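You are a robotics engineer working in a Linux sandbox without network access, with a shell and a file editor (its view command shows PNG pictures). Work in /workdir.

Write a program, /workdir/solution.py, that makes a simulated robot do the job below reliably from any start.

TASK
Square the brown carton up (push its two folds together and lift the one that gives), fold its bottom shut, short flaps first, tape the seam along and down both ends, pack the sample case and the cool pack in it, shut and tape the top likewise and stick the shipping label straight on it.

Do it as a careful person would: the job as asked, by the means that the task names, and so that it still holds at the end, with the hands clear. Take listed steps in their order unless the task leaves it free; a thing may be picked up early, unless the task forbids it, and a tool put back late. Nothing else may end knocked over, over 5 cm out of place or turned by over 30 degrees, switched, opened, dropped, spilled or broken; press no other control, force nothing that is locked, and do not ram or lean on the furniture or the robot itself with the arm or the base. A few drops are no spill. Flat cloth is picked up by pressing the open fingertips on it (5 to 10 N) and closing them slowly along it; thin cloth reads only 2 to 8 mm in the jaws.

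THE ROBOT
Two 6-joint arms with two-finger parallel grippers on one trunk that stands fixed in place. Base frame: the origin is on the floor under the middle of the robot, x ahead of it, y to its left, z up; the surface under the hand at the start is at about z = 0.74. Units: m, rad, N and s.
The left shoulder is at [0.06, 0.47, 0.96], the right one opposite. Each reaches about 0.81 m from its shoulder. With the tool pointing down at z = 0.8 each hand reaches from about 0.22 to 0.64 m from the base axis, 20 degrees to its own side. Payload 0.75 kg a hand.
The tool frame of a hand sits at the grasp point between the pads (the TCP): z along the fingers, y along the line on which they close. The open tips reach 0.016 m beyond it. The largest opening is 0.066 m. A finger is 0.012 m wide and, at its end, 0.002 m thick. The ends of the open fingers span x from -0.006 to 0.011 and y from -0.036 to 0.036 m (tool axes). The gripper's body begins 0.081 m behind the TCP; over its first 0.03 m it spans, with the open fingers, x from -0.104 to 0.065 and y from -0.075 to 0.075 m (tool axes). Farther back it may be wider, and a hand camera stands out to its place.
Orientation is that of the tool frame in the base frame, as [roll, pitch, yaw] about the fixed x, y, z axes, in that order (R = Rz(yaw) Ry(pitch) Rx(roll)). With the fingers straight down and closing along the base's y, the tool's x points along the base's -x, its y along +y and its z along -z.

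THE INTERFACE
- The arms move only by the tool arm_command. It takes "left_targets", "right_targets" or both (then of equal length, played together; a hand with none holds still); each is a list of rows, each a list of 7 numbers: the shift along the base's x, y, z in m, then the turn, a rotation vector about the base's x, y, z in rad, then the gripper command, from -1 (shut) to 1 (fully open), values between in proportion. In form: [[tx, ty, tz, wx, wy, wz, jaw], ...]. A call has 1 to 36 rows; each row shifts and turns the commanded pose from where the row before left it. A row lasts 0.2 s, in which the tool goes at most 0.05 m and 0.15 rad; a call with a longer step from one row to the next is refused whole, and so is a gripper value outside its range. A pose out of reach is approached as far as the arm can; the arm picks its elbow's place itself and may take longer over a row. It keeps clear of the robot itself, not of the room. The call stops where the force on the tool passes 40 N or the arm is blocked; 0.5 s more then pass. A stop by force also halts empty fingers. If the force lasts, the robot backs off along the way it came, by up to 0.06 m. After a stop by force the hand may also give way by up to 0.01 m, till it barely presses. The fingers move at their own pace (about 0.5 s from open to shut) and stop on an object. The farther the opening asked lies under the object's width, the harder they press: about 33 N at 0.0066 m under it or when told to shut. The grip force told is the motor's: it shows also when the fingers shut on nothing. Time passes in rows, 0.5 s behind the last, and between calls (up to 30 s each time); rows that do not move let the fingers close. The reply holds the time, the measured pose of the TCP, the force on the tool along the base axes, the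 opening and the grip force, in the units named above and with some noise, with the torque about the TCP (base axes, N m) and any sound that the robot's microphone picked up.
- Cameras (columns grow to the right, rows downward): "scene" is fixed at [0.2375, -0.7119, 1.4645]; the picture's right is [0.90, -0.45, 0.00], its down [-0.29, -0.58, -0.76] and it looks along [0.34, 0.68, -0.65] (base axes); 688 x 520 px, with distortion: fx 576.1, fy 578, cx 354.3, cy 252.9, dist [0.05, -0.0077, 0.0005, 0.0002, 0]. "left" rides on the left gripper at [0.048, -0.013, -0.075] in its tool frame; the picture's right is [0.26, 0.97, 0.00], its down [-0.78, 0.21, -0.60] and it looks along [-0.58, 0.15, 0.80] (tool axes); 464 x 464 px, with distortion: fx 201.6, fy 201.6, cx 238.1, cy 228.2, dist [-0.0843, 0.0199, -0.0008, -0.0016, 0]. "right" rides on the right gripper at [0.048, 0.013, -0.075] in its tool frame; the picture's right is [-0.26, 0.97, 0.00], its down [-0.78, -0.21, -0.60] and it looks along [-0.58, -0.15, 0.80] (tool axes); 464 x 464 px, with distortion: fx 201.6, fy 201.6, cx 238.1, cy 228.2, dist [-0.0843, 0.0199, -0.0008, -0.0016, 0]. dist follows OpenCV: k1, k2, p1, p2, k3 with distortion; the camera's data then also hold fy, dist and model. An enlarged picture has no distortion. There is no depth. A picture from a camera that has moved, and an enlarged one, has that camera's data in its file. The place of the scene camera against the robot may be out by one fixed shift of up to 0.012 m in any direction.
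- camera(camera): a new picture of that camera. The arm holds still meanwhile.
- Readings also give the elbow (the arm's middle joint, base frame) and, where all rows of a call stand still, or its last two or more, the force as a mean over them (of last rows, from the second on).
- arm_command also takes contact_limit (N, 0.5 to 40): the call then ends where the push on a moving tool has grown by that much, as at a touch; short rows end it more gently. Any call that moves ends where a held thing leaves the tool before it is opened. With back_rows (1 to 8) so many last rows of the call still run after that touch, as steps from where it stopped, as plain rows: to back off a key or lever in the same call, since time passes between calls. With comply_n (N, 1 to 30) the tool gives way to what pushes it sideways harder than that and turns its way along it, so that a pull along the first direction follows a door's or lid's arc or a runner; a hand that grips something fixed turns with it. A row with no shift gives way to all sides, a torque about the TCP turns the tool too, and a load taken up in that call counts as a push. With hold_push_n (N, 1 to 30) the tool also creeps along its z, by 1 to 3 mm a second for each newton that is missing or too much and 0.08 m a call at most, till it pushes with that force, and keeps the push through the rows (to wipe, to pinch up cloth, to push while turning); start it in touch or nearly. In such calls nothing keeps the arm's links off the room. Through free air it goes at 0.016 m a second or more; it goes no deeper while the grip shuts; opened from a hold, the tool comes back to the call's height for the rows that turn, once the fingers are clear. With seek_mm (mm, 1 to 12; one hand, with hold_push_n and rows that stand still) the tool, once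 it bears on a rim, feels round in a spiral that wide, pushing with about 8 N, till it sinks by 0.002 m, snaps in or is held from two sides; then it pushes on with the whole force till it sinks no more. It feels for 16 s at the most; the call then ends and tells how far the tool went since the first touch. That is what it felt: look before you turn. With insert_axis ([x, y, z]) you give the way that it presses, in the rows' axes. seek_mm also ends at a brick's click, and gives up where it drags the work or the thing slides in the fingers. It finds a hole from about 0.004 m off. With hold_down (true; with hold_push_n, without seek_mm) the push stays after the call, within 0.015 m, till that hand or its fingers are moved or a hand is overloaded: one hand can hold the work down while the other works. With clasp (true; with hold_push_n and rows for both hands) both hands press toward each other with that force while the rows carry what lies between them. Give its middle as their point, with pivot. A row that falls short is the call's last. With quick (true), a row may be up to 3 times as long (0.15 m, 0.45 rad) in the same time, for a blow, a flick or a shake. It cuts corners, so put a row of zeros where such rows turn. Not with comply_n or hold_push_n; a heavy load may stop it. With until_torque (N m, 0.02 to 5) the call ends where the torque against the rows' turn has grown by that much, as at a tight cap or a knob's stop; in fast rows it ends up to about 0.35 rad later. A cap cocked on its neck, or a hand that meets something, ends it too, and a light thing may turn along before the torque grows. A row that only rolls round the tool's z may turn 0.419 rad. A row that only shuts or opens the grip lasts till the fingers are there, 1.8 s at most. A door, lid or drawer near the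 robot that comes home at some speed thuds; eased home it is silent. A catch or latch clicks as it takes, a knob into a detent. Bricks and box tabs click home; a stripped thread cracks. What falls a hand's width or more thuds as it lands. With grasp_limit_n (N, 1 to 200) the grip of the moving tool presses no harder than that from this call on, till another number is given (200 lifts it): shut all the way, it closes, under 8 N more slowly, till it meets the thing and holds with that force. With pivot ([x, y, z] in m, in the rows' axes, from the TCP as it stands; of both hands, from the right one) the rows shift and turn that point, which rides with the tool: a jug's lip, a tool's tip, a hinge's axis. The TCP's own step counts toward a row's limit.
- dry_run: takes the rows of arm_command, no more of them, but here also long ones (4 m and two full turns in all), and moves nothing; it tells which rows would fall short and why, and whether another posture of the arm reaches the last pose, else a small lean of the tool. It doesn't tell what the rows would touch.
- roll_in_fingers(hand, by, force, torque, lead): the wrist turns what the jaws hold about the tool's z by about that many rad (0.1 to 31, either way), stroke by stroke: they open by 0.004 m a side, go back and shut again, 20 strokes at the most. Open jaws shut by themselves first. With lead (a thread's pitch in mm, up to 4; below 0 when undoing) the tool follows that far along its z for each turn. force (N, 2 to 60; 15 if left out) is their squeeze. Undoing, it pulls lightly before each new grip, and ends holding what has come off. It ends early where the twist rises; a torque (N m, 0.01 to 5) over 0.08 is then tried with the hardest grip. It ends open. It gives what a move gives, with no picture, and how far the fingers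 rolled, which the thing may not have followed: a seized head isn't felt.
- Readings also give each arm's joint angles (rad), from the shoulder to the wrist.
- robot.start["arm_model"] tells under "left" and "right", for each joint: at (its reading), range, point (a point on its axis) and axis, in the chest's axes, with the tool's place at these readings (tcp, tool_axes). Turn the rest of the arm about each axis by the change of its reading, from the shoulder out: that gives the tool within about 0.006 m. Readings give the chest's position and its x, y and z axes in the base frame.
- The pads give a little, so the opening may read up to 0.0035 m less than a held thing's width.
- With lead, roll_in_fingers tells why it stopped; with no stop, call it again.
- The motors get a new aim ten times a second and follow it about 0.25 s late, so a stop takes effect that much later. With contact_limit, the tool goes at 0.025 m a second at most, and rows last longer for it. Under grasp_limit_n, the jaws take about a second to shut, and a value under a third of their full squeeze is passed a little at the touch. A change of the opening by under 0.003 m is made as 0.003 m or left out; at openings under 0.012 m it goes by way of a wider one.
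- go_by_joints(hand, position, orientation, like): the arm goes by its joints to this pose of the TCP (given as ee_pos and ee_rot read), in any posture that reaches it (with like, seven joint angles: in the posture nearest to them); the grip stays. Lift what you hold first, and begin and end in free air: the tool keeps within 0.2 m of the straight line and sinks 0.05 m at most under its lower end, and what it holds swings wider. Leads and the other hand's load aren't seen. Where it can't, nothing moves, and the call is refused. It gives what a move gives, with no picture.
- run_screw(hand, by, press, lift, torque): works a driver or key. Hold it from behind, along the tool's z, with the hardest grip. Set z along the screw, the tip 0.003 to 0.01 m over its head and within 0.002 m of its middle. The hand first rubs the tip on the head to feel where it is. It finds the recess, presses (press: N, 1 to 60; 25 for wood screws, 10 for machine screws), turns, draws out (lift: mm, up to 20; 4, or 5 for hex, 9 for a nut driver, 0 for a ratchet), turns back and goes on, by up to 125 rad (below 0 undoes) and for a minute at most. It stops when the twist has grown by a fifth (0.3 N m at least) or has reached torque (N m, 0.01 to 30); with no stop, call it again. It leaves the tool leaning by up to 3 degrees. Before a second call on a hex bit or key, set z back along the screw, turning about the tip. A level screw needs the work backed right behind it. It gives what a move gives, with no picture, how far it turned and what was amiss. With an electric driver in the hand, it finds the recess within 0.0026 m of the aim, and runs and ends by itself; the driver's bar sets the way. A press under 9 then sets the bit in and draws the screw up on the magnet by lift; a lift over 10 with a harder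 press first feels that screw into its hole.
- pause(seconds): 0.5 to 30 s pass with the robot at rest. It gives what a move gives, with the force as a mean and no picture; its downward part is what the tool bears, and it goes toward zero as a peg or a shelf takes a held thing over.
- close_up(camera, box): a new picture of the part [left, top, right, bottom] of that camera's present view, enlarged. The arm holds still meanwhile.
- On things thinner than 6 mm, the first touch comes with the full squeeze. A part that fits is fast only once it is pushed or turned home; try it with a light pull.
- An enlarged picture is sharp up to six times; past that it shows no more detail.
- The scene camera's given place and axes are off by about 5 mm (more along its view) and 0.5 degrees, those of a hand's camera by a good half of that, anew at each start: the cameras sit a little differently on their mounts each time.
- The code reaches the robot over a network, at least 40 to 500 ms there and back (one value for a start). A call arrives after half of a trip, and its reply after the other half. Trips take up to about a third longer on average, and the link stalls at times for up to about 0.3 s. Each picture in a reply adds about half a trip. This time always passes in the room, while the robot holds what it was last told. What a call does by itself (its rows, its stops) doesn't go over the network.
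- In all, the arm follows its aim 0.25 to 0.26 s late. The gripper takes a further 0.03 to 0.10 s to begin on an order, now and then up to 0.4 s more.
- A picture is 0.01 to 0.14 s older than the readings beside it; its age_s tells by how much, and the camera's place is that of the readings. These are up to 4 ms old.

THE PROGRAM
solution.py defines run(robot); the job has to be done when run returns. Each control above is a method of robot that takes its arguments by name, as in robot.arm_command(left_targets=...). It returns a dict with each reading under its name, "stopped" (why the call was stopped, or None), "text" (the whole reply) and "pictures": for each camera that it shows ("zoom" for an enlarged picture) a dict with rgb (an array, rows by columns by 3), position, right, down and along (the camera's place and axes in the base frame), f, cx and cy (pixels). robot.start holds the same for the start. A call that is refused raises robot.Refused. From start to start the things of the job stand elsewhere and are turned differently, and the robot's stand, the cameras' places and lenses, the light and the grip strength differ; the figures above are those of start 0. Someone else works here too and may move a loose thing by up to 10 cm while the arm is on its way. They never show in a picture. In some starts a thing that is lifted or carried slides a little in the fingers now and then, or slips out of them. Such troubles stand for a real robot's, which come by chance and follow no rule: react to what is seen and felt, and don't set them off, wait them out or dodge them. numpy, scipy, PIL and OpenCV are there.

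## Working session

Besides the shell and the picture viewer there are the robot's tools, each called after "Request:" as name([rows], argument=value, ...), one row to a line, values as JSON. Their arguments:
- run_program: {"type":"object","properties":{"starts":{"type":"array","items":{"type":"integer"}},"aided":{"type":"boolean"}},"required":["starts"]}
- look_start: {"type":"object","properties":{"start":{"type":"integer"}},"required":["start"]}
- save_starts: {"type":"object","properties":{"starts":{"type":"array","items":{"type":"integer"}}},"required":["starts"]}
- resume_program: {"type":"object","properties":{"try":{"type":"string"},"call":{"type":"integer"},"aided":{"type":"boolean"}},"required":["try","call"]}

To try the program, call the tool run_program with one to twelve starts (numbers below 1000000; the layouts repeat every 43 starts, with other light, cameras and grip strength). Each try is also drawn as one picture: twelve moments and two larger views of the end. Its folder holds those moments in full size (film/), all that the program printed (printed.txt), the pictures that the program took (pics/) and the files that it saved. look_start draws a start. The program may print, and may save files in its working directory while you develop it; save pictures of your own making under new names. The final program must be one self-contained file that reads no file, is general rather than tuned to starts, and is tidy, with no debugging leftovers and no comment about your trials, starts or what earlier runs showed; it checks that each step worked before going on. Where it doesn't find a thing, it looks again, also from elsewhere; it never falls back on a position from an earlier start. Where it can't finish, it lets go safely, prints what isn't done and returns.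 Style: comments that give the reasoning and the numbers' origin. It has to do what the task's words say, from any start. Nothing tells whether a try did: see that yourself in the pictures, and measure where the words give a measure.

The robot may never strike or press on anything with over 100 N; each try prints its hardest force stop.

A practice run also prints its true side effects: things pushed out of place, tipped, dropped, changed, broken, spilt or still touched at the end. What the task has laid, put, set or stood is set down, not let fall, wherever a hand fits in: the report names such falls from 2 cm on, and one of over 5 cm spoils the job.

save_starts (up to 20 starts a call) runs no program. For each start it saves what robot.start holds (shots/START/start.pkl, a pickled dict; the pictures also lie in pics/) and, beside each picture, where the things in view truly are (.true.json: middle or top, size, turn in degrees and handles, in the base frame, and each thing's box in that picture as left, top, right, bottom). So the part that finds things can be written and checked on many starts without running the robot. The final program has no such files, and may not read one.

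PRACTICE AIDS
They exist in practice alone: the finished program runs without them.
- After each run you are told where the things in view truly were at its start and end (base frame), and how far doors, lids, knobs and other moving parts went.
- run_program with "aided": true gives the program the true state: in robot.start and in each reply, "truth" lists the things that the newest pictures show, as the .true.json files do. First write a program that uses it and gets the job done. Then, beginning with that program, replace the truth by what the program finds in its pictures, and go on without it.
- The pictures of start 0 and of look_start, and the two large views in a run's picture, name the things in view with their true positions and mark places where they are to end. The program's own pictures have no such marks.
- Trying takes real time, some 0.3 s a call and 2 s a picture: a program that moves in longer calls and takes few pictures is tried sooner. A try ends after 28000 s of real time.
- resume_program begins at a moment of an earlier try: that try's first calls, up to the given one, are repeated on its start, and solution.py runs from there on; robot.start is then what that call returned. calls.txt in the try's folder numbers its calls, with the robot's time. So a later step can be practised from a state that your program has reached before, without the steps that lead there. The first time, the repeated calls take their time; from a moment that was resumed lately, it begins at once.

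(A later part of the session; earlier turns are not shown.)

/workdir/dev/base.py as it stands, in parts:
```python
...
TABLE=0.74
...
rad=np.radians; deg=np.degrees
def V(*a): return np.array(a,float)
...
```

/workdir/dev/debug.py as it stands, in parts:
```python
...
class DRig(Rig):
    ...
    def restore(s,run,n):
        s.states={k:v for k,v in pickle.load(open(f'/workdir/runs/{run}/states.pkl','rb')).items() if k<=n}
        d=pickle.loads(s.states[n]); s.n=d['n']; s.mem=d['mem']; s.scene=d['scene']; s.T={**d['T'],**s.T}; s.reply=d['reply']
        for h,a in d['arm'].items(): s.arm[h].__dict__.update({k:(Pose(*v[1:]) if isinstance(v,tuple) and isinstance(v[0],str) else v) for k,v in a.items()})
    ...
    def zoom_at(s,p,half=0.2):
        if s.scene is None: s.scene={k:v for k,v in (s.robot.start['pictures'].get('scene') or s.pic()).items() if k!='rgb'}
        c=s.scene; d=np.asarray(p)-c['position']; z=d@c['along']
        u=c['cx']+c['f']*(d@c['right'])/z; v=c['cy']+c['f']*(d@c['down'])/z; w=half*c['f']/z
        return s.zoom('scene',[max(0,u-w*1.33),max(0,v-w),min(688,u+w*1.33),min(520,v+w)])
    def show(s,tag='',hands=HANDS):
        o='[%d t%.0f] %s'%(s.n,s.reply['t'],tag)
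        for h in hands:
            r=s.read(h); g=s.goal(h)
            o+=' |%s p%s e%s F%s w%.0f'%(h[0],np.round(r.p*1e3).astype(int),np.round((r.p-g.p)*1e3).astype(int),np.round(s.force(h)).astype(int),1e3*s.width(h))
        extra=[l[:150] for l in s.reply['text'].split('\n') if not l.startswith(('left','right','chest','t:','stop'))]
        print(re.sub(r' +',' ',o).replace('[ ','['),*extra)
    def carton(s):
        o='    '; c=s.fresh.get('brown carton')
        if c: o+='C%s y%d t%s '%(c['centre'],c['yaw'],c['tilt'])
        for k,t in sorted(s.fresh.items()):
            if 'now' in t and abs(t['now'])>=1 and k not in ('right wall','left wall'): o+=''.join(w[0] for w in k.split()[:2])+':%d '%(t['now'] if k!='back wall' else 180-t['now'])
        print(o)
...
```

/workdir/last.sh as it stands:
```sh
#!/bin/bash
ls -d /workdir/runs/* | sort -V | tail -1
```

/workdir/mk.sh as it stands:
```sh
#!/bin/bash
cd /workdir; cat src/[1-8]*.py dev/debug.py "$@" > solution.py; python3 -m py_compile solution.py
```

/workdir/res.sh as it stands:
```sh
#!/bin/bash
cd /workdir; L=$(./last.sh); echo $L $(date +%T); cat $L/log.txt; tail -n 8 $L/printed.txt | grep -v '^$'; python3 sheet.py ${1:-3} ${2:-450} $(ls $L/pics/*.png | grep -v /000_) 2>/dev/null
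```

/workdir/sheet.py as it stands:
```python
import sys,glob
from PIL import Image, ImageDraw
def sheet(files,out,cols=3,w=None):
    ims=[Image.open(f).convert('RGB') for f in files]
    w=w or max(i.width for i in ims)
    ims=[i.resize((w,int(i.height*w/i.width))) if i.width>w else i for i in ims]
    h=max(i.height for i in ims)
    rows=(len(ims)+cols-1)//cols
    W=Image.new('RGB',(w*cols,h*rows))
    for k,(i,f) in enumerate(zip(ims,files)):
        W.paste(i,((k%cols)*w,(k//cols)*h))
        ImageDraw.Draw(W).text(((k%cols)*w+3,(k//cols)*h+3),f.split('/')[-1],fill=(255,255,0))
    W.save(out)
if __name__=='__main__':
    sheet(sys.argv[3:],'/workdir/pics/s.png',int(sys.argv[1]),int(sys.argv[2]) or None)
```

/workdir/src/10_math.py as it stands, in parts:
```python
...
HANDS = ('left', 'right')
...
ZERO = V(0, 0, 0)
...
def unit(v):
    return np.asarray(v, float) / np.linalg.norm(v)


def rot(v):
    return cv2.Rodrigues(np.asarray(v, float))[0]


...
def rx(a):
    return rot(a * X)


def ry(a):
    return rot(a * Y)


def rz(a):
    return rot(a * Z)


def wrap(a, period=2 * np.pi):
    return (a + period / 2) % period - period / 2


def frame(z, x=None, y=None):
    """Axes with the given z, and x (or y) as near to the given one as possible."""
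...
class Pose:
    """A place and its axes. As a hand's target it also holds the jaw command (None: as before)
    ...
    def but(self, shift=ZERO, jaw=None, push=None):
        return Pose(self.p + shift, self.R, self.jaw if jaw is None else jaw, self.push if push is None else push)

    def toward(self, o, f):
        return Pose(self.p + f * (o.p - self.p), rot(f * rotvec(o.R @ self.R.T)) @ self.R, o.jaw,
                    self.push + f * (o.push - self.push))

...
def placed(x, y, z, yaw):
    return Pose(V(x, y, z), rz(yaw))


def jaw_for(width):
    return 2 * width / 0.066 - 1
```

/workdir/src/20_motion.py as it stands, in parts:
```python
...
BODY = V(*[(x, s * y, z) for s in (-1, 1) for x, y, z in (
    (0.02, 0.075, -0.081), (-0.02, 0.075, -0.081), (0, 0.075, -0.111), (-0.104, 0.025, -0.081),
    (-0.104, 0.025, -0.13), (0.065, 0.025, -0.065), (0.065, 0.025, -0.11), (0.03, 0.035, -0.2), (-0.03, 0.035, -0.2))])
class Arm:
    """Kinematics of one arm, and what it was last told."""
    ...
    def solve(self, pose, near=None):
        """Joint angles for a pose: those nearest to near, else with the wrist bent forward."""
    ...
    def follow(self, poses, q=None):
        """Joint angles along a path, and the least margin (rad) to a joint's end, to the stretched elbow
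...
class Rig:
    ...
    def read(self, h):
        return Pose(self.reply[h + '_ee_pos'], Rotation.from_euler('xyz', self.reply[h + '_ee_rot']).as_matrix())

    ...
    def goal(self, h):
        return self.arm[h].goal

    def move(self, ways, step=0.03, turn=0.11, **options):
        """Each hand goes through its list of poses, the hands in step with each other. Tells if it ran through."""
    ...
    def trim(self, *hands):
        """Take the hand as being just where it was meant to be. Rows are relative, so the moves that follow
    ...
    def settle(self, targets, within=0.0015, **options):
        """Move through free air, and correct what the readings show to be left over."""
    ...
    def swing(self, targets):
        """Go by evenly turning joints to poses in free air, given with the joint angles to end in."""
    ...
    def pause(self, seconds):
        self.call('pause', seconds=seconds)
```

```bash
cd /workdir && ls runs/022_start24 runs/022_start24/pics shots/24 shots/24/pics; cat runs/022_start24/log.txt; cat runs/017_start24/log.txt; cat shots/24/pics/000_scene.true.json | head -c 6000
```

```text
runs/022_start24:
calls.txt
film
film.png
hist.pkl
log.txt
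pics
printed.txt
solution.py
states.pkl

runs/022_start24/pics:
018_zoom.json
018_zoom.png
023_zoom.json
023_zoom.png
026_zoom.json
026_zoom.png
028_zoom.json
028_zoom.png
038_zoom.json
038_zoom.png

shots/24:
pics
start.pkl

shots/24/pics:
000_left.json
000_left.png
000_left.true.json
000_right.json
000_right.png
000_right.true.json
000_scene.json
000_scene.png
000_scene.true.json
[12 t23] 96 |l p[0.373 -0.011 0.768] e[6 4 2] er[0 0 0] F[0 5 1] w0.0 |r p[0.369 -0.221 0.917] e[2 -1 3] er[0 -1 0] F[4 -2 9] w65.9
    C[0.37, -0.131, 0.753] yaw-92 tilt6 bb:0 bt:0 bw:88 fb:0 ft:0 lb:0 lt:0 lw:91 rb:0 rt:0 rw:91 
[15 t32] left off |l p[0.372 0.277 1.007] e[5 0 2] er[0 0 0] F[1 0 -3] w0.0 |r p[0.37 -0.17 0.913] e[3 3 3] er[0 -1 0] F[-1 -1 6] w65.6
    C[0.368, -0.129, 0.742] yaw-91 tilt0 bb:0 bt:0 bw:74 fb:0 ft:0 lb:0 lt:0 lw:105 rb:0 rt:0 rw:105 
[16 t34] 120 |l p[0.372 0.277 1.008] e[5 0 3] er[0 -1 0] F[1 -1 -3] w0.0 |r p[0.365 -0.135 0.899] e[-2 2 3] er[0 0 0] F[-4 -3 4] w65.8
    C[0.368, -0.129, 0.742] yaw-91 tilt0 bb:0 bt:0 bw:59 fb:0 ft:0 lb:0 lt:0 lw:120 rb:0 rt:0 rw:120 
[18 t36] 140 |l p[0.372 0.277 1.008] e[5 -1 3] er[0 -1 0] F[1 -1 -3] w0.0 |r p[0.372 -0.098 0.877] e[5 1 13] er[1 -1 -1] F[-6 -9 17] w65.9
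    C[0.372, -0.121, 0.742] yaw-91 tilt0 bb:0 bt:0 bw:45 fb:0 ft:0 lb:0 lt:0 lw:135 rb:0 rt:0 rw:135 
  STOP stopped in row 6 (right hand): the force on the tool passed its limit at 40 N (the readings are from after the stop); the commanded pose is now the measured one []
[20 t38] 160 |l p[0.372 0.277 1.009] e[5 0 4] er[0 -1 0] F[-1 0 1] w0.0 |r p[0.38 -0.076 0.878] e[0 0 0] er[0 0 0] F[-1 1 2] w65.4 stops so far: 1, the hardest at 40 N
    C[0.379, -0.096, 0.742] yaw-91 tilt0 bb:0 bt:0 bw:45 fb:0 ft:0 lb:0 lt:0 lw:135 rb:0 rt:0 rw:135 
    C[0.379, -0.096, 0.742] yaw-91 tilt0 bb:0 bt:0 bw:45 fb:0 ft:0 lb:0 lt:0 lw:134 rb:0 rt:0 rw:134 
[23 t48] 140 |l p[0.373 0.277 1.009] e[6 -1 4] er[-1 -1 0] F[0 0 -1] w0.0 |r p[0.368 -0.094 0.878] e[1 5 11] er[1 -1 1] F[4 5 1] w65.8 stops so far: 1, the hardest at 40 N
    C[0.369, -0.114, 0.742] yaw-87 tilt0 bb:0 bt:0 bw:45 fb:0 ft:0 lb:0 lt:0 lw:134 rb:0 rt:0 rw:134 
[24 t50] 120 |l p[0.373 0.277 1.009] e[6 -1 4] er[-1 -1 0] F[0 0 0] w0.0 |r p[0.37 -0.137 0.907] e[2 1 8] er[1 -1 1] F[5 5 -1] w65.9 stops so far: 1, the hardest at 40 N
    C[0.369, -0.128, 0.745] yaw-87 tilt2 bb:0 bt:0 bw:62 fb:0 ft:0 lb:0 lt:0 lw:117 rb:0 rt:0 rw:117 
[25 t52] 100 |l p[0.373 0.277 1.009] e[6 -1 4] er[-1 -1 0] F[-1 0 0] w0.0 |r p[0.37 -0.183 0.926] e[3 1 10] er[1 -1 1] F[5 3 -1] w65.9 stops so far: 1, the hardest at 40 N
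    C[0.369, -0.176, 0.755] yaw-87 tilt7 bb:0 bt:0 bw:67 fb:0 ft:0 lb:0 lt:0 lw:112 rb:0 rt:0 rw:112 
[26 t54] 80 |l p[0.373 0.277 1.009] e[6 -1 4] er[-1 -1 0] F[1 0 0] w0.0 |r p[0.369 -0.233 0.925] e[2 2 9] er[1 -1 1] F[5 3 0] w65.9 stops so far: 1, the hardest at 40 N
    C[0.368, -0.222, 0.754] yaw-87 tilt7 bb:0 bt:0 bw:68 fb:0 ft:0 lb:0 lt:0 lw:111 rb:0 rt:0 rw:111 
[27 t58] back |l p[0.373 0.277 1.009] e[6 -1 4] er[-1 -1 0] F[0 0 0] w0.0 |r p[0.37 -0.303 1.025] e[3 0 8] er[0 -1 1] F[0 0 -4] w65.9 stops so far: 1, the hardest at 40 N
    C[0.367, -0.231, 0.742] yaw-86 tilt0 bb:0 bt:0 bw:87 lb:0 lt:0 lw:92 rb:0 rt:0 rw:92 
    C[0.367, -0.231, 0.742] yaw-86 tilt0 bb:0 bt:0 bw:87 lb:0 lt:0 lw:92 rb:0 rt:0 rw:92 
[3 t6] over |l p[0.367 0.097 0.773] e[0 1 -2] er[0 0 0] F[0 0 2] w0.0 |r p[0.365 -0.27 0.786] e[-2 -1 -1] er[0 0 0] F[2 0 3] w65.9
  STOP stopped in row 2 (left hand): th []
  STOP stopped in row 2 (right hand): t []
[5 t10] down |l p[0.367 0.097 0.757] e[0 2 0] er[0 0 0] F[1 0 0] w0.0 |r p[0.365 -0.269 0.769] e[-2 -1 0] er[0 0 -1] F[1 0 4] w65.8
0.0021649180674254698 0.0017030407442062412
[6 t12] up |l p[0.367 0.097 0.757] e[0 2 0] er[0 0 0] F[0 -1 0] w0.0 |r p[0.372 -0.264 0.781] e[4 0 3] er[0 -1 0] F[-2 -2 2] w65.9
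[7 t14] in |l p[0.37 0.1 0.757] e[3 5 0] er[0 0 0] F[0 3 -1] w0.0 |r p[0.373 -0.239 0.78 ] e[6 -8 2] er[0 0 -1] F[-4 -6 2] w65.9
    C[0.369, -0.013, 0.742] yaw-90 tilt0 bb:0 bt:0 bw:178 fb:0 ft:0 lb:0 lt:0 lw:2 
-0.12252767770678931 0.2360033617060494 [0.236  0.0058 0.0108]
[8 t15] squeeze |l p[0.371 0.1 0.757] e[4 0 0] er[0 0 0] F[4 4 -3] w0.0 |r p[0.368 -0.239 0.78 ] e[1 0 2] er[0 0 0] F[5 -5 -5] w65.9
[9 t16] 10 |l p[0.371 0.101 0.757] e[4 1 0] er[0 0 0] F[5 9 -4] w0.0 |r p[0.368 -0.237 0.8 ] e[1 0 2] er[1 0 -1] F[0 -15 -3] w65.9
    C[0.368, -0.013, 0.746] yaw-91 tilt2 bb:0 bt:0 bw:174 fb:0 ft:0 lb:0 lt:0 lw:6 
[10 t19] 40 |l p[0.37 0.102 0.757] e[3 2 0] er[0 0 0] F[3 1 -3] w0.0 |r p[0.366 -0.202 0.869] e[-1 4 3] er[0 0 0] F[-1 -4 -5] w65.9
    C[0.367, -0.012, 0.742] yaw-91 tilt0 bb:0 bt:0 bw:138 fb:0 ft:0 lb:0 lt:0 lw:41 
[11 t21] 80 |l p[0.371 0.005 0.767] e[4 0 3] er[0 0 0] F[-3 6 2] w0.0 |r p[0.366 -0.22 0.915] e[-1 0 0] er[0 0 0] F[-1 -2 -3] w65.9
    C[0.368, -0.114, 0.75] yaw-92 tilt5 bb:0 bt:0 bw:95 fb:0 ft:0 lb:0 lt:0 lw:84 rb:0 rt:0 rw:84 
[13 t26] left off |l p[0.372 0.276 1.01 ] e[5 -2 5] er[0 0 0] F[4 -1 1] w0.0 |r p[0.366 -0.219 0.917] e[-1 1 1] er[0 0 0] F[0 0 -2] w65.9
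    C[0.375, -0.07, 0.742] yaw-92 tilt0 bb:0 bt:0 bw:151 fb:0 ft:0 lb:0 lw:28 rb:0 rt:0 rw:28 
[14 t27] 100 |l p[0.371 0.276 1.009] e[4 -1 4] er[0 0 0] F[4 -2 1] w0.0 |r p[0.369 -0.173 0.914] e[2 -4 -2] er[-1 0 0] F[-4 -3 0] w65.9
    C[0.375, -0.07, 0.742] yaw-92 tilt0 bb:0 bt:0 bw:151 fb:0 ft:0 lb:0 lt:0 lw:28 
[16 t29] 120 |l p[0.371 0.276 1.009] e[4 -1 4] er[0 0 0] F[4 -2 0] w0.0 |r p[0.371 -0.128 0.897] e[4 -6 -2] er[-1 0 0] F[-3 -3 0] w65.9
    C[0.375, -0.07, 0.742] yaw-92 tilt0 bb:0 bt:0 bw:151 fb:0 ft:0 lb:0 lt:0 lw:28 
[18 t31] 135 |l p[0.37 0.277 1.009] e[3 -1 4] er[0 0 0] F[4 -1 0] w0.0 |r p[0.374 -0.1 0.874] e[7 -8 -1] er[-1 0 0] F[-4 -4 1] w65.9
    C[0.375, -0.07, 0.742] yaw-92 tilt0 bb:0 bt:0 bw:151 fb:0 ft:0 lb:0 lt:0 lw:28 
[20 t38] back |l p[0.37 0.277 1.009] e[3 -1 4] er[0 0 0] F[3 -2 0] w0.0 |r p[0.369 -0.303 1.023] e[2 1 6] er[0 -1 0] F[0 1 -4] w65.9
    C[0.375, -0.07, 0.742] yaw-92 tilt0 bb:0 bt:0 bw:151 fb:0 ft:0 lb:0 lt:0 lw:28 
    C[0.375, -0.07, 0.742] yaw-92 tilt0 bb:0 bt:0 bw:151 fb:0 ft:0 lb:0 lt:0 lw:28 
{"time_s": 0.0, "things": [{"name": "brown carton", "centre": [0.367, -0.028, 0.742], "size": [0.21, 0.101, 0.004], "yaw": -90.0, "tilt": 0, "foot_top_z": [0.74, 0.743]}, {"name": "sample case", "centre": [0.414, 0.22, 0.771], "size": [0.13, 0.052, 0.054], "yaw": -90.0, "tilt": 0, "foot_top_z": [0.744, 0.798], "box": [202, 232, 263, 269]}, {"name": "brown carton inside", "top": [0.322, -0.028, 0.816], "size": [0.198, 0.133], "yaw": -90.0}, {"name": "cool pack", "centre": [0.31, 0.22, 0.761], "size": [0.14, 0.052, 0.034], "yaw": -90.0, "tilt": 0, "foot_top_z": [0.744, 0.778], "box": [198, 286, 272, 323]}, {"name": "shipping label", "centre": [0.536, 0.19, 0.815], "size": [0.076, 0.114, 0.0], "yaw": -90.0, "tilt": 0, "foot_top_z": [0.814, 0.816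], "box": [205, 154, 252, 217]}, {"name": "brown carton left wall", "centre": [0.367, 0.005, 0.748], "moves": "turns", "axis": [-1.0, 0.0, 0.0], "pivot": [0.367, -0.068, 0.749], "now": 2.0, "shut_open": [90.0, 0.0], "box": [299, 236, 375, 289]}, {"name": "brown carton left bottom flap", "centre": [0.283, 0.005, 0.748], "handles": [[0.255, -0.019, 0.749]], "moves": "turns", "axis": [0.0, -1.0, 0.03], "pivot": [0.32, 0.005, 0.748], "now": 0.0, "shut_open": [90.0, 0.0], "box": [308, 277, 382, 324]}, {"name": "brown carton front bottom flap", "centre": [0.279, -0.028, 0.742], "handles": [[0.251, 0.006, 0.742]], "moves": "turns", "axis": [0.0, 1.0, 0.0], "pivot": [0.316, -0.028, 0.742], "now": 0.0, "shut_open": [90.0, 0.0], "box": [314, 279, 410, 326]}, {"name": "brown carton back wall", "centre": [0.367, -0.173, 0.751], "moves": "turns", "axis": [-1.0, 0.0, 0.0], "pivot": [0.367, -0.278, 0.749], "now": 178.0, "shut_open": [90.0, 0.0], "box": [374, 213, 475, 277]}, {"name": "brown carton left top flap", "centre": [0.451, 0.005, 0.748], "handles": [[0.479, 0.005, 0.748]], "moves": "turns", "axis": [0.0, 1.0, -0.03], "pivot": [0.414, 0.005, 0.748], "now": 0.0, "shut_open": [90.0, 0.0], "box": [296, 197, 362, 242]}, {"name": "brown carton back bottom flap", "centre": [0.279, -0.173, 0.751], "handles": [[0.251, -0.207, 0.751]], "moves": "turns", "axis": [0.0, -1.0, 0.0], "pivot": [0.316, -0.173, 0.751], "now": 0.0, "shut_open": [90.0, 0.0], "box": [380, 270, 486, 314]}, {"name": "brown carton front top flap", "centre": [0.455, -0.028, 0.742], "handles": [[0.483, -0.028, 0.742]], "moves": "turns", "axis": [0.0, -1.0, 0.0], "pivot": [0.418, -0.028, 0.742], "now": 0.0, "shut_open": [90.0, 0.0], "box": [296, 196, 366, 208]}, {"name": "brown carton back top flap", "centre": [0.455, -0.173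, 0.751], "handles": [[0.483, -0.173, 0.751]], "moves": "turns", "axis": [0.0, 1.0, 0.0], "pivot": [0.418, -0.173, 0.751], "now": 0.0, "shut_open": [90.0, 0.0], "box": [388, 179, 469, 219]}, {"name": "cold goods tray", "centre": [0.362, 0.22, 0.748], "size": [0.18, 0.22, 0.016], "yaw": -90.0, "tilt": 0, "foot_top_z": [0.74, 0.756], "box": [190, 219, 284, 341]}, {"name": "label feeder", "centre": [0.562, 0.19, 0.777], "size": [0.12, 0.118, 0.075], "yaw": -90.0, "tilt": 0, "foot_top_z": [0.74, 0.815], "box": [194, 140, 267, 210]}, {"name": "red tape gun", "centre": [0.407, -0.4, 0.769], "size": [0.307, 0.125, 0.058], "yaw": 0.0, "tilt": 0, "foot_top_z": [0.74, 0.798], "handles": [[0.313, -0.417, 0.769]], "box": [494, 126, 566, 279]}]}
```

View /workdir/shots/24/pics/000_scene.png

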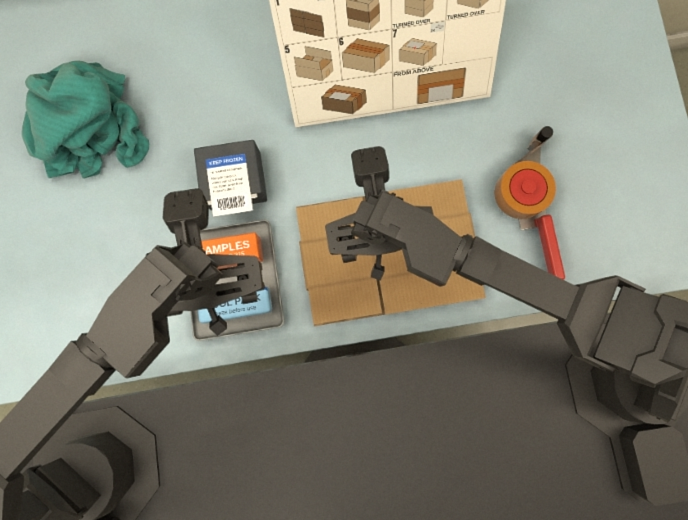

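```bash
cd /workdir && cat > dev/s0.py <<'EOF'
L_,W_,H_,FL=0.21,0.145,0.101,0.074
def tip_pose(p,R,jaw=None,push=ZERO): return Pose(p-TIP*R[:,2],R,jaw,push)
def go(b,targets):
    t={}
    for h,p in targets.items():
        a=b.arm[h]; t[h]=(p,a.solve(p))
    b.swing(t); b.trim(*targets); 
def square(b,C):
    def L(x,z,t,F=(0,0)):
        t=rad(t); return C@tip_pose(V(x,0,z),frame(V(np.sin(t),0,-np.cos(t)),y=Y),-1,V(F[0],0,F[1]))
    def R(x,z,F=(0,0),t=22):
        t=rad(t); return C@tip_pose(V(x,0,z)-.033*V(np.cos(t),0,-np.sin(t)),frame(V(-np.sin(t),0,-np.cos(t)),x=-Y),1,V(F[0],0,F[1]))
    def loc(h,w): return C.R.T@(b.read(h).p-w.p)
    go(b,dict(left=L(-.125,.2,20),right=R(.27,.2)))
    b.settle(dict(left=L(-.118,.02,20),right=R(.265,.02))); b.show('over')
    b.move(dict(left=L(-.118,-.02,20)),contact_limit=4); zl=loc('left',L(0,0,20))[2]
    b.move(dict(right=R(.265,-.02)),contact_limit=4); zr=loc('right',R(0,0))[2]; b.show('down'); print(zl,zr)
    b.move(dict(right=R(.265,zr+.02),left=L(-.118,zl+.01,20)),step=.005); b.trim('left','right')
    b.settle(dict(right=R(.26,zr+.009),left=L(-.118,zl,20)),step=.005); b.show('up')
    b.move(dict(right=R(.228,zr+.009)),step=.005); b.show('in'); b.carton()
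    xc=loc('right',R(0,0))[0]; xl=loc('left',L(0,0,20))[0]; print(xl,xc,loc('right',R(0,zr)))
    def at(th,f,dx=0,down=0,dr=0):
        th=rad(th); d=unit([L_+W_*np.cos(th),W_*np.sin(th)])
        return R(xc-W_+(W_+dr)*np.cos(th)+dx,zr+.004+(W_+dr)*np.sin(th),-f*d-down*V(np.cos(th),np.sin(th)))
    b.move(dict(left=L(xl,zl,20,(6,0)),right=at(2,8))); b.show('squeeze')
    b.move(dict(left=L(xl,zl,20,(13,0)),right=at(10,15)),step=.005); b.show('10'); b.carton()
    b.move(dict(left=[L(xl,zl,20,(11,0)),L(xl,zl,20,(4,0))],right=[at(20,13),at(40,5,0,2)]),step=.01); b.show('40'); b.carton()
    b.move(dict(left=[L(xl+.02*k,zl+.005+.001*k,20+4*k,(2,0)) for k in range(1,6)],right=[at(40+8*k,2,.02*k,4) for k in range(1,6)]),step=.01); b.show('80'); b.carton()
    b.move(dict(left=L(xl+.11,.014,50,(3,0)),right=at(92,2,.11,7)),step=.005); b.show('92'); b.carton()
    b.move(dict(left=[L(xl+.07,.016,50),L(-.12,.12,45),L(-.2,.25,20)],right=[at(98,1,.11,8),at(103,1,.11,8)]),step=.015); b.show('left off'); b.carton()
    b.move(dict(right=[at(t,1,.11,5) for t in (110,118,126,134)]),step=.01); b.show('134'); b.carton()
    b.pause(8); b.carton()
    b.move(dict(right=[at(t,0,.11,0,d) for t,d in ((126,.002),(116,.003),(106,.004),(96,.006),(86,.012),(76,.03))]+[R(.33,.25)]),step=.01); b.show('back'); b.carton()
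EOF
cat > dev/e9.py <<'EOF'
def main(b):
    c=b.T['brown carton']; C=placed(*c['centre'][:2],TABLE,rad(c['yaw']))
    square(b,C)
    b.zoom_at(C@V(.1,0,.05))
EOF
./mk.sh dev/s0.py dev/e9.py
```

```text
(no output)
```

Request:
run_program(starts=[24], aided=true)

```text
start 24: the program ran to its end; ended at 52 s after 21 calls; force stops 0; side effects: none; picture: runs/023_start24/film.png
truly, at the start (base frame, m): brown carton middle [0.367, -0.028, 0.742], turned -90.0 degrees; sample case middle [0.414, 0.22, 0.771], turned -90.0 degrees; brown carton inside top [0.322, -0.028, 0.816], turned -90.0 degrees; cool pack middle [0.31, 0.22, 0.761], turned -90.0 degrees; shipping label middle [0.536, 0.19, 0.815], turned -90.0 degrees; brown carton left wall middle [0.367, 0.005, 0.748], turned to 2.0 degrees (shut 90.0, open 0.0); brown carton left bottom flap middle [0.283, 0.005, 0.748], turned to 0.0 degrees (shut 90.0, open 0.0); brown carton front bottom flap middle [0.279, -0.028, 0.742], turned to 0.0 degrees (shut 90.0, open 0.0); brown carton back wall middle [0.367, -0.173, 0.751], turned to 178.0 degrees (shut 90.0, open 0.0); brown carton left top flap middle [0.451, 0.005, 0.748], turned to 0.0 degrees (shut 90.0, open 0.0); brown carton back bottom flap middle [0.279, -0.173, 0.751], turned to 0.0 degrees (shut 90.0, open 0.0); brown carton front top flap middle [0.455, -0.028, 0.742], turned to 0.0 degrees (shut 90.0, open 0.0); brown carton back top flap middle [0.455, -0.173, 0.751], turned to 0.0 degrees (shut 90.0, open 0.0); cold goods tray middle [0.362, 0.22, 0.748], turned -90.0 degrees; label feeder middle [0.562, 0.19, 0.777], turned -90.0 degrees; red tape gun middle [0.407, -0.4, 0.769], turned 0.0 degrees
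truly, at the end (base frame, m): brown carton middle [0.37, -0.136, 0.742], turned -90.0 degrees; sample case middle [0.414, 0.22, 0.771], turned -90.0 degrees; brown carton inside top [0.325, -0.136, 0.816], turned -90.0 degrees; cool pack middle [0.31, 0.22, 0.761], turned -90.0 degrees; shipping label middle [0.536, 0.19, 0.815], turned -90.0 degrees; brown carton right wall middle [0.369, -0.24, 0.816], turned to 91.7 degrees (shut 90.0, open 0.0); brown carton right bottom flap middle [0.286, -0.24, 0.816], turned to -0.0 degrees (shut 90.0, open 0.0); brown carton right top flap middle [0.453, -0.241, 0.816], turned to -0.0 degrees (shut 90.0, open 0.0); brown carton back wall middle [0.37, -0.131, 0.89], turned to 88.3 degrees (shut 90.0, open 0.0); brown carton back bottom flap middle [0.282, -0.131, 0.89], turned to 0.0 degrees (shut 90.0, open 0.0); brown carton back top flap middle [0.457, -0.132, 0.89], turned to 0.0 degrees (shut 90.0, open 0.0); red tape gun middle [0.407, -0.4, 0.769], turned 0.0 degrees; cold goods tray middle [0.362, 0.22, 0.748], turned -90.0 degrees; brown carton left wall middle [0.37, -0.027, 0.816], turned to 91.7 degrees (shut 90.0, open 0.0); brown carton left bottom flap middle [0.286, -0.027, 0.816], turned to -0.0 degrees (shut 90.0, open 0.0); brown carton left top flap middle [0.454, -0.027, 0.816], turned to -0.0 degrees (shut 90.0, open 0.0)
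truly, parts that move: brown carton left wall turns from 90 (shut) to 0 (open) degrees: 2 at the start, 2 to 135 on the way, 91.7 at the end; brown carton left bottom flap turns from 90 (shut) to 0 (open) degrees: 0 at the start, 0 to 0 on the way, -0 at the end; brown carton front bottom flap turns from 90 (shut) to 0 (open) degrees: 0 at the start, 0 to 0.1 on the way, 0.1 at the end; brown carton back wall turns from 90 (shut) to 0 (open) degrees: 178 at the start, 45 to 178 on the way, 88.3 at the end; brown carton left top flap turns from 90 (shut) to 0 (open) degrees: 0 at the start, 0 to 0 on the way, -0 at the end; brown carton back bottom flap turns from 90 (shut) to 0 (open) degrees: 0 at the start, 0 to 0 on the way, 0 at the end; brown carton front top flap turns from 90 (shut) to 0 (open) degrees: 0 at the start, 0 to 0.1 on the way, 0.1 at the end; brown carton back top flap turns from 90 (shut) to 0 (open) degrees: 0 at the start, 0 to 0 on the way, 0 at the end
```

```bash
cd /workdir && ./res.sh
```

```text
/workdir/runs/023_start24 07:21:04
[4 t8] over |l p[365 97 772] e[-2 2 -3] F[4 -5 -3] w0 |r p[366 -270 785] e[-1 -1 -2] F[-1 0 -1] w66
[6 t12] down |l p[365 97 757] e[0 0 0] F[0 0 0] w0 |r p[367 -269 769] e[0 0 0] F[0 0 5] w66
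0.0018649180674255028 0.0018030407442063412
[10 t17] up |l p[368 94 757] e[1 -1 0] F[-5 4 5] w0 |r p[365 -266 776] e[-2 -2 -2] F[1 2 -2] w66
[11 t19] in |l p[371 96 757] e[4 1 0] F[-4 5 7] w0 |r p[368 -243 776] e[2 -11 -2] F[-5 -7 2] w66
    C[0.369, -0.017, 0.742] y-90 t0 bw:2 
-0.1189276777067893 0.2392033617060494 [0.2392 0.0015 0.0073]
[12 t20] squeeze |l p[372 96 757] e[5 0 0] F[3 6 7] w0 |r p[364 -243 776] e[-3 0 -2] F[5 -4 -3] w66
[13 t21] 10 |l p[371 96 757] e[4 0 0] F[0 16 0] w0 |r p[362 -240 796] e[-5 0 -2] F[-1 -16 -3] w66
    C[0.367, -0.017, 0.742] y-91 t0 bw:9 
[14 t24] 40 |l p[371 96 757] e[4 0 0] F[3 2 3] w0 |r p[363 -209 865] e[-4 -1 -1] F[0 -5 -2] w66
    C[0.368, -0.018, 0.742] y-91 t0 bw:40 
[15 t26] 80 |l p[371 7 762] e[4 6 -2] F[-3 7 2] w0 |r p[364 -227 912] e[-3 -4 -4] F[0 -2 -1] w66
    C[0.369, -0.112, 0.747] y-91 t3 bw:78 
[16 t28] 92 |l p[371 0 761] e[4 7 -3] F[0 5 1] w0 |r p[366 -207 916] e[-1 -5 -2] F[-4 -5 11] w66
    C[0.37, -0.12, 0.749] y-92 t4 bw:90 
[17 t34] left off |l p[369 181 1003] e[2 3 -2] F[0 0 -3] w0 |r p[366 -175 915] e[-1 0 1] F[-3 0 14] w65
    C[0.37, -0.119, 0.742] y-91 t0 bw:99 
[18 t36] 134 |l p[369 180 1005] e[2 3 0] F[0 -1 -3] w0 |r p[369 -116 876] e[2 -9 -1] F[-5 -6 11] w66
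    C[0.37, -0.14, 0.742] y-90 t0 bw:135 
    C[0.371, -0.139, 0.742] y-90 t0 bw:135 
[20 t52] back |l p[370 180 1008] e[3 2 3] F[1 -1 -2] w0 |r p[365 -338 1017] e[-2 -5 0] F[0 1 -4] w66
    C[0.37, -0.136, 0.742] y-90 t0 bw:91 
```

```bash
cd /workdir && cat >> dev/s0.py <<'EOF'
def path_between(A,B,lift,n=8):
    """box poses from A to B with lift"""
    out=[A]
    for k in range(n+1):
        out.append(A.toward(B,k/n).but(shift=lift*Z))
    return out+[B]
def clasp_plan(b,path,n_left,half,jaw=0.03,verbose=True,off=ZERO):
    """n_left: outward wall normal (box axes) for left hand"""
    mid=path[len(path)//2]; res={}
    for h,s in (('left',1),('right',-1)):
        n=s*n_left; arm=b.arm[h]; best=[]
        down=mid.R.T@(-Z); down=unit(down-n*(down@n))
        for inc in (25,30,35,40,45,50):
            for ph in range(-60,61,10):
                d=rot(n*rad(ph))@down; z=-n*np.cos(rad(inc))+d*np.sin(rad(inc))
                for blk in (1,-1):
                    if blk==1 and inc>40: continue
                    R=frame(z,x=blk*d); g=tip_pose(off+n*(half+.006*np.sin(rad(inc))),R,jaw_for(jaw))
                    poses=[path[0]@g.but(shift=n*.04)]+[P@g for P in path]+[path[-1]@g.but(shift=n*.04)]
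                    low=min((p@BODY)[:,2].min() for p in poses)-TABLE
                    for flip in (0,1):
                        q0=arm.solve(poses[0])
                        if flip: q0=wrap(q0*V(1,1,1,1,-1,1)+V(0,0,0,np.pi,0,np.pi))
                        qs,m=arm.follow(poses,q0)
                        best.append((min(m,.3)+min(0,low-.075)*10-.002*abs(inc-35)-.001*abs(ph)-.1*flip,m,low,inc,ph,blk,flip,g,qs))
        best.sort(key=lambda t:-t[0]); res[h]=best[0]
        if verbose:
            for t in best[:2]: print(h,np.round(t[:7],3),np.round(t[8][0],2),np.round(t[8][-1],2))
    return res
def clasp(b,path,n_left,half,force=6,off=ZERO):
    pl=clasp_plan(b,path,n_left,half,off=off); N=dict(left=n_left,right=-n_left); G={h:pl[h][7] for h in HANDS}
    pre={h:path[0]@G[h].but(shift=N[h]*.04) for h in HANDS}
    up={h:pre[h].but(shift=.12*Z) for h in HANDS}
    b.swing({h:(up[h],b.arm[h].solve(up[h],pl[h][8][0])) for h in HANDS}); b.trim(*HANDS)
    b.settle({h:[pre[h],path[0]@G[h].but(shift=N[h]*.015)] for h in HANDS}); b.show('pre')
    b.move({h:path[0]@G[h].but(push=-N[h]*force) for h in HANDS},step=.005); b.show('clasped'); b.carton()
    b.move({h:[P@G[h].but(push=-N[h]*force) for P in path[1:len(path)//2+1]] for h in HANDS},step=.02,turn=.08); b.show('mid'); b.carton(); b.zoom_at(path[0].p,.25)
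    b.move({h:[P@G[h].but(push=-N[h]*force) for P in path[len(path)//2+1:]] for h in HANDS},step=.02,turn=.08); b.show('end'); b.carton(); b.zoom_at(path[-1].p,.25)
    b.move({h:[path[-1]@G[h],path[-1]@G[h].but(shift=N[h]*.04)] for h in HANDS},step=.01); b.show('open'); b.carton()
EOF
cat > dev/t1.py <<'EOF'
import sys,pickle
src=''.join(open(f).read() for f in ['src/10_math.py','src/20_motion.py','dev/s0.py']); exec(src)
np.set_printoptions(precision=3,suppress=True,linewidth=200)
class B: arm={h:Arm(h) for h in HANDS}
b=B()
A=Pose(V(.37,-.136,.816),rz(rad(-90)))
for yaw,p in ((-90,(.39,-.08)),(-70,(.39,-.08)),(-50,(.39,-.08))):
    Bp=Pose(V(*p,TABLE+.1245),rz(rad(yaw))@rx(rad(-90)))
    print(yaw); clasp_plan(b,path_between(A,Bp,.07),-X,.109)
print('yaw by long walls')
for y0 in (-90,-70,-50):
    A=Pose(V(.39,-.08,TABLE+.1245),rz(rad(y0))); Bp=Pose(V(.39,-.08,TABLE+.1245),rz(0))
    print(y0); clasp_plan(b,path_between(A,Bp,.02),Y,.076)
print('yaw by short walls')
for y0,y1 in ((-90,-30),(-90,0)):
    A=Pose(V(.39,-.08,TABLE+.1245),rz(rad(y0))); Bp=Pose(V(.39,-.08,TABLE+.1245),rz(rad(y1)))
    print(y0,y1); clasp_plan(b,path_between(A,Bp,.02),-X,.109)
print('flip by long walls')
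A=Pose(V(.39,-.08,TABLE+.1245),rz(0))
for s in (1,-1):
    Bp=Pose(V(.39,-.08,TABLE+.109),ry(s*rad(90))); clasp_plan(b,path_between(A,Bp,.06),Y,.076)
EOF
time python3 dev/t1.py
```

```text
-90
left [ 0.087  0.245  0.062 35.    30.     1.     0.   ] [ 0.78  0.58  1.93  2.01  0.55 -2.76] [ 0.46  0.92  1.37  1.37  1.58 -0.95]
left [ 0.049  0.197  0.064 40.    30.     1.     0.   ] [ 0.81  0.56  1.91  1.88  0.44 -2.61] [ 0.46  0.96  1.26  1.31  1.64 -0.88]
right [  0.222   0.349   0.072  50.    -20.     -1.      0.   ] [ 0.17  0.22  2.51  1.76  0.63 -0.04] [0.2  0.81 1.45 0.91 1.79 1.98]
right [  0.188   0.334   0.068  50.    -10.     -1.      0.   ] [ 0.19  0.24  2.6   2.12  0.7  -0.49] [0.21 0.72 1.53 0.87 1.67 1.87]
-70
left [ 0.132  0.29   0.062 35.    30.     1.     0.   ] [ 0.78  0.58  1.93  2.01  0.55 -2.76] [ 0.54  0.68  1.94  1.76  1.29 -1.26]
left [ 0.083  0.231  0.064 40.    30.     1.     0.   ] [ 0.81  0.56  1.91  1.88  0.44 -2.61] [ 0.53  0.7   1.86  1.65  1.32 -1.19]
right [ 0.039  0.183  0.064 50.     0.    -1.     0.   ] [ 0.21  0.3   2.67  2.4   0.87 -0.86] [0.28 0.96 0.96 0.71 1.94 1.81]
right [ 0.017  0.239  0.055 45.     0.    -1.     0.   ] [ 0.14  0.35  2.64  2.25  0.95 -0.82] [0.25 0.94 1.03 0.77 1.9  1.79]
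-50
left [ 0.132  0.29   0.062 35.    30.     1.     0.   ] [ 0.78  0.58  1.93  2.01  0.55 -2.76] [ 0.81  0.57  2.26  2.43  1.17 -1.58]
left [ 0.083  0.231  0.064 40.    30.     1.     0.   ] [ 0.81  0.56  1.91  1.88  0.44 -2.61] [ 0.77  0.57  2.21  2.28  1.16 -1.5 ]
right [-0.398 -0.254  0.064 50.     0.    -1.     0.   ] [ 0.21  0.3   2.67  2.4   0.87 -0.86] [0.38 1.34 0.2  0.7  2.39 1.88]
right [ -0.438  -0.326   0.068  50.    -10.     -1.      0.   ] [ 0.19  0.24  2.6   2.12  0.7  -0.49] [0.39 1.38 0.2  0.76 2.49 2.02]
yaw by long walls
-90
left [-0.254 -0.254  0.118 35.     0.     1.     0.   ] [ 0.72  1.34  0.2   0.77  2.26 -2.12] [ 0.66  0.51  1.82  1.45  0.71 -2.06]
left [-0.254 -0.254  0.095 35.     0.    -1.     0.   ] [0.72 1.34 0.2  0.77 2.26 1.02] [0.66 0.51 1.82 1.45 0.71 1.08]
right [ 0.19   0.378  0.109 30.     0.     1.     1.   ] [ 1.51  0.49  1.93  1.89 -1.15 -0.81] [ 0.25  0.38  2.14 -1.71 -1.01  0.73]
right [ 0.18   0.545  0.1   25.     0.     1.     1.   ] [ 1.53  0.53  1.94  1.83 -1.21 -0.73] [ 0.23  0.42  2.15 -1.63 -1.09  0.63]
-70
left [-0.254 -0.254  0.118 35.     0.     1.     0.   ] [ 0.64  1.34  0.2   0.89  2.06 -1.9 ] [ 0.66  0.51  1.82  1.45  0.71 -2.06]
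left [-0.254 -0.254  0.095 35.     0.    -1.     0.   ] [0.64 1.34 0.2  0.89 2.06 1.24] [0.66 0.51 1.82 1.45 0.71 1.08]
right [ 0.19   0.373  0.109 30.     0.     1.     1.   ] [ 1.42  0.28  2.34  1.43 -0.88 -0.61] [ 0.25  0.38  2.14 -1.71 -1.01  0.73]
right [ 0.18   0.542  0.1   25.     0.     1.     1.   ] [ 1.45  0.33  2.36  1.35 -0.98 -0.49] [ 0.23  0.42  2.15 -1.63 -1.09  0.63]
-50
left [  0.12    0.17    0.095  40.    -40.     -1.      0.   ] [0.55 1.04 0.84 1.11 1.28 0.55] [ 0.83  0.42  2.07  2.63  0.44 -0.49]
left [  0.094   0.144   0.086  35.    -50.     -1.      0.   ] [0.52 1.08 0.86 1.26 1.31 0.31] [ 0.82  0.47  2.12  2.75  0.67 -0.76]
right [  0.26    0.39    0.103  35.    -40.      1.      0.   ] [ 0.73  0.18  2.64  2.66  0.83 -2.18] [ 0.23  0.58  1.8   1.12  1.37 -1.59]
right [  0.26    0.39    0.086  35.    -40.     -1.      0.   ] [0.73 0.18 2.64 2.66 0.83 0.96] [0.23 0.58 1.8  1.12 1.37 1.55]
yaw by short walls
-90 -30
left [ 0.18   0.367  0.1   25.     0.     1.     1.   ] [ 0.55  0.52  1.95 -1.43 -0.89  0.75] [ 1.49  0.5   1.99  1.37 -0.87 -0.71]
left [  0.17    0.383   0.096  25.    -10.      1.      1.   ] [ 0.57  0.5   2.01 -1.3  -0.84  0.49] [ 1.52  0.53  1.94  1.47 -0.93 -0.95]
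right [ 0.195  0.265  0.102 45.    50.    -1.     0.   ] [ 0.38  0.2   2.56  2.44  0.79 -0.77] [0.25 0.96 1.03 1.08 1.5  0.1 ]
right [ 0.183  0.253  0.114 50.    40.    -1.     0.   ] [ 0.41  0.12  2.5   2.26  0.53 -0.42] [0.28 0.9  1.04 0.95 1.44 0.29]
-90 0
left [ 0.17   0.319  0.096 25.    10.     1.     1.   ] [ 0.53  0.55  1.89 -1.53 -0.96  0.98] [ 1.6   0.9   1.18  1.93 -1.33 -0.93]
left [ 0.16   0.34   0.098 30.    30.     1.     1.   ] [ 0.5   0.63  1.72 -1.76 -1.11  1.48] [ 1.59  0.77  1.42  1.81 -1.11 -0.48]
right [-0.254 -0.254  0.118 35.     0.     1.     0.   ] [ 0.18  0.32  2.16  1.29  1.   -2.34] [ 0.53  1.34  0.2   0.65  2.38 -2.31]
right [-0.254 -0.254  0.095 35.     0.    -1.     0.   ] [0.18 0.32 2.16 1.29 1.   0.8 ] [0.53 1.34 0.2  0.65 2.38 0.83]
flip by long walls
left [ 0.19   0.333  0.078 30.     0.     1.     1.   ] [ 0.77  0.49  2.1  -0.61 -0.72 -0.53] [ 0.54  0.79  1.53 -1.74 -1.22  1.74]
left [  0.18    0.336   0.081  30.    -10.      1.      1.   ] [ 0.79  0.52  2.13 -0.45 -0.82 -0.81] [ 0.56  0.73  1.6  -1.74 -1.12  1.58]
right [ 0.29   0.378  0.079 40.     0.    -1.     0.   ] [ 0.42  0.25  2.47  2.32  0.78 -0.57] [0.24 0.66 1.71 1.04 1.43 1.66]
right [ 0.28   0.379  0.08  40.    10.    -1.     0.   ] [ 0.45  0.3   2.52  2.53  0.92 -0.88] [0.25 0.58 1.79 1.04 1.31 1.52]
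left [ 0.202  0.255  0.072 35.    20.    -1.     0.   ] [0.52 0.9  1.33 1.35 1.46 2.13] [0.74 0.48 2.   2.1  0.54 0.15]
left [ 0.19   0.351  0.078 30.     0.     1.     1.   ] [ 0.54  0.75  1.54 -1.75 -1.22  1.77] [ 0.77  0.54  2.09 -0.58 -0.76 -0.56]
right [ 0.29   0.39   0.079 40.     0.    -1.     0.   ] [0.24 0.62 1.71 1.03 1.45 1.69] [ 0.42  0.31  2.47  2.37  0.82 -0.63]
right [  0.28    0.392   0.08   40.    -10.     -1.      0.   ] [0.23 0.7  1.63 1.05 1.56 1.82] [ 0.4   0.28  2.41  2.11  0.72 -0.28]
real	0m5.102s
user	0m5.086s
sys	0m0.096s
```

```bash
cd /workdir && python3 - <<'EOF'
s=open('dev/s0.py').read()
a=s.index('def path_between'); e=s.index('def clasp_plan')
s=s[:a]+'''def path_between(A,B,lo,hi,clear=.015,n=8):
    """box poses from A to B, the corners (lo..hi in box axes) just clear of the table"""
    corners=V(*[(x,y,z) for x in (lo[0],hi[0]) for y in (lo[1],hi[1]) for z in (lo[2],hi[2])])
    out=[A]
    for k in range(n+1):
        P=A.toward(B,k/n); out.append(P.but(shift=Z*(TABLE+clear-(P@corners)[:,2].min())))
    return out+[B]
'''+s[e:]
open('dev/s0.py','w').write(s)
EOF
cat > dev/e10.py <<'EOF'
def main(b):
    b.restore('023_start24',20)
    A=Pose(V(.37,-.134,.816),rz(rad(-90)))
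    Bp=Pose(V(.39,-.05,TABLE+.1245),rz(rad(-90))@rx(rad(-90)))
    e=V(.109,.1245,.076)
    clasp(b,path_between(A,Bp,-e,e),-X,.109)
    b.move({h:b.goal(h).but(shift=V(0,.05*b.arm[h].side,.15)) for h in HANDS}); b.carton(); b.zoom_at(Bp.p,.25)
    for k,t in b.fresh.items(): print(k,{a:v for a,v in t.items() if a in('centre','yaw','tilt','pivot','axis','top')})
EOF
./mk.sh dev/s0.py dev/e10.py
```

```text
(no output)
```

Request:
resume_program(try="023_start24", call=20, aided=true)

```text
start 24: the program ran to its end; ended at 71 s after 12 calls; force stops 0; side effects: none; picture: runs/024_start24/film.png
truly, at the start (base frame, m): brown carton middle [0.367, -0.028, 0.742], turned -90.0 degrees; sample case middle [0.414, 0.22, 0.771], turned -90.0 degrees; brown carton inside top [0.322, -0.028, 0.816], turned -90.0 degrees; cool pack middle [0.31, 0.22, 0.761], turned -90.0 degrees; shipping label middle [0.536, 0.19, 0.815], turned -90.0 degrees; brown carton left wall middle [0.367, 0.005, 0.748], turned to 2.0 degrees (shut 90.0, open 0.0); brown carton left bottom flap middle [0.283, 0.005, 0.748], turned to 0.0 degrees (shut 90.0, open 0.0); brown carton front bottom flap middle [0.279, -0.028, 0.742], turned to 0.0 degrees (shut 90.0, open 0.0); brown carton back wall middle [0.367, -0.173, 0.751], turned to 178.0 degrees (shut 90.0, open 0.0); brown carton left top flap middle [0.451, 0.005, 0.748], turned to 0.0 degrees (shut 90.0, open 0.0); brown carton back bottom flap middle [0.279, -0.173, 0.751], turned to 0.0 degrees (shut 90.0, open 0.0); brown carton front top flap middle [0.455, -0.028, 0.742], turned to 0.0 degrees (shut 90.0, open 0.0); brown carton back top flap middle [0.455, -0.173, 0.751], turned to 0.0 degrees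 (shut 90.0, open 0.0); cold goods tray middle [0.362, 0.22, 0.748], turned -90.0 degrees; label feeder middle [0.562, 0.19, 0.777], turned -90.0 degrees; red tape gun middle [0.407, -0.4, 0.769], turned 0.0 degrees
truly, at the end (base frame, m): brown carton middle [0.323, -0.032, 0.864], turned -109.0 degrees; sample case middle [0.414, 0.22, 0.771], turned -90.0 degrees; brown carton inside top [0.393, -0.057, 0.909], turned -109.0 degrees; cool pack middle [0.31, 0.22, 0.761], turned -90.0 degrees; shipping label middle [0.536, 0.19, 0.815], turned -90.0 degrees; brown carton left bottom flap middle [0.432, 0.053, 0.948], turned to -0.0 degrees (shut 90.0, open 0.0); brown carton right bottom flap middle [0.361, -0.148, 0.948], turned to -0.0 degrees (shut 90.0, open 0.0); brown carton left wall middle [0.432, 0.053, 0.864], turned to 97.8 degrees (shut 90.0, open 0.0); brown carton right wall middle [0.361, -0.148, 0.864], turned to 97.8 degrees (shut 90.0, open 0.0); brown carton back bottom flap middle [0.469, -0.063, 0.952], turned to 0.0 degrees (shut 90.0, open 0.0); brown carton front bottom flap middle [0.323, -0.032, 0.952], turned to 0.1 degrees (shut 90.0, open 0.0); brown carton back wall middle [0.469, -0.063, 0.864], turned to 82.2 degrees (shut 90.0, open 0.0); brown carton left top flap middle [0.432, 0.053, 0.78], turned to -0.0 degrees (shut 90.0, open 0.0); brown carton right top flap middle [0.361, -0.148, 0.78], turned to -0.0 degrees (shut 90.0, open 0.0); cold goods tray middle [0.362, 0.22, 0.748], turned -90.0 degrees; red tape gun middle [0.407, -0.4, 0.769], turned 0.0 degrees
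truly, parts that move: brown carton left wall turns from 90 (shut) to 0 (open) degrees: 2 at the start, 2 to 135 on the way, 97.8 at the end; brown carton left bottom flap turns from 90 (shut) to 0 (open) degrees: 0 at the start, 0 to 0 on the way, -0 at the end; brown carton front bottom flap turns from 90 (shut) to 0 (open) degrees: 0 at the start, 0 to 0.1 on the way, 0.1 at the end; brown carton back wall turns from 90 (shut) to 0 (open) degrees: 178 at the start, 45 to 178 on the way, 82.2 at the end; brown carton left top flap turns from 90 (shut) to 0 (open) degrees: 0 at the start, 0 to 0 on the way, -0 at the end; brown carton back bottom flap turns from 90 (shut) to 0 (open) degrees: 0 at the start, 0 to 0 on the way, 0 at the end; brown carton front top flap turns from 90 (shut) to 0 (open) degrees: 0 at the start, 0 to 0.1 on the way, 0.1 at the end; brown carton back top flap turns from 90 (shut) to 0 (open) degrees: 0 at the start, 0 to 0.1 on the way, 0.1 at the end
```

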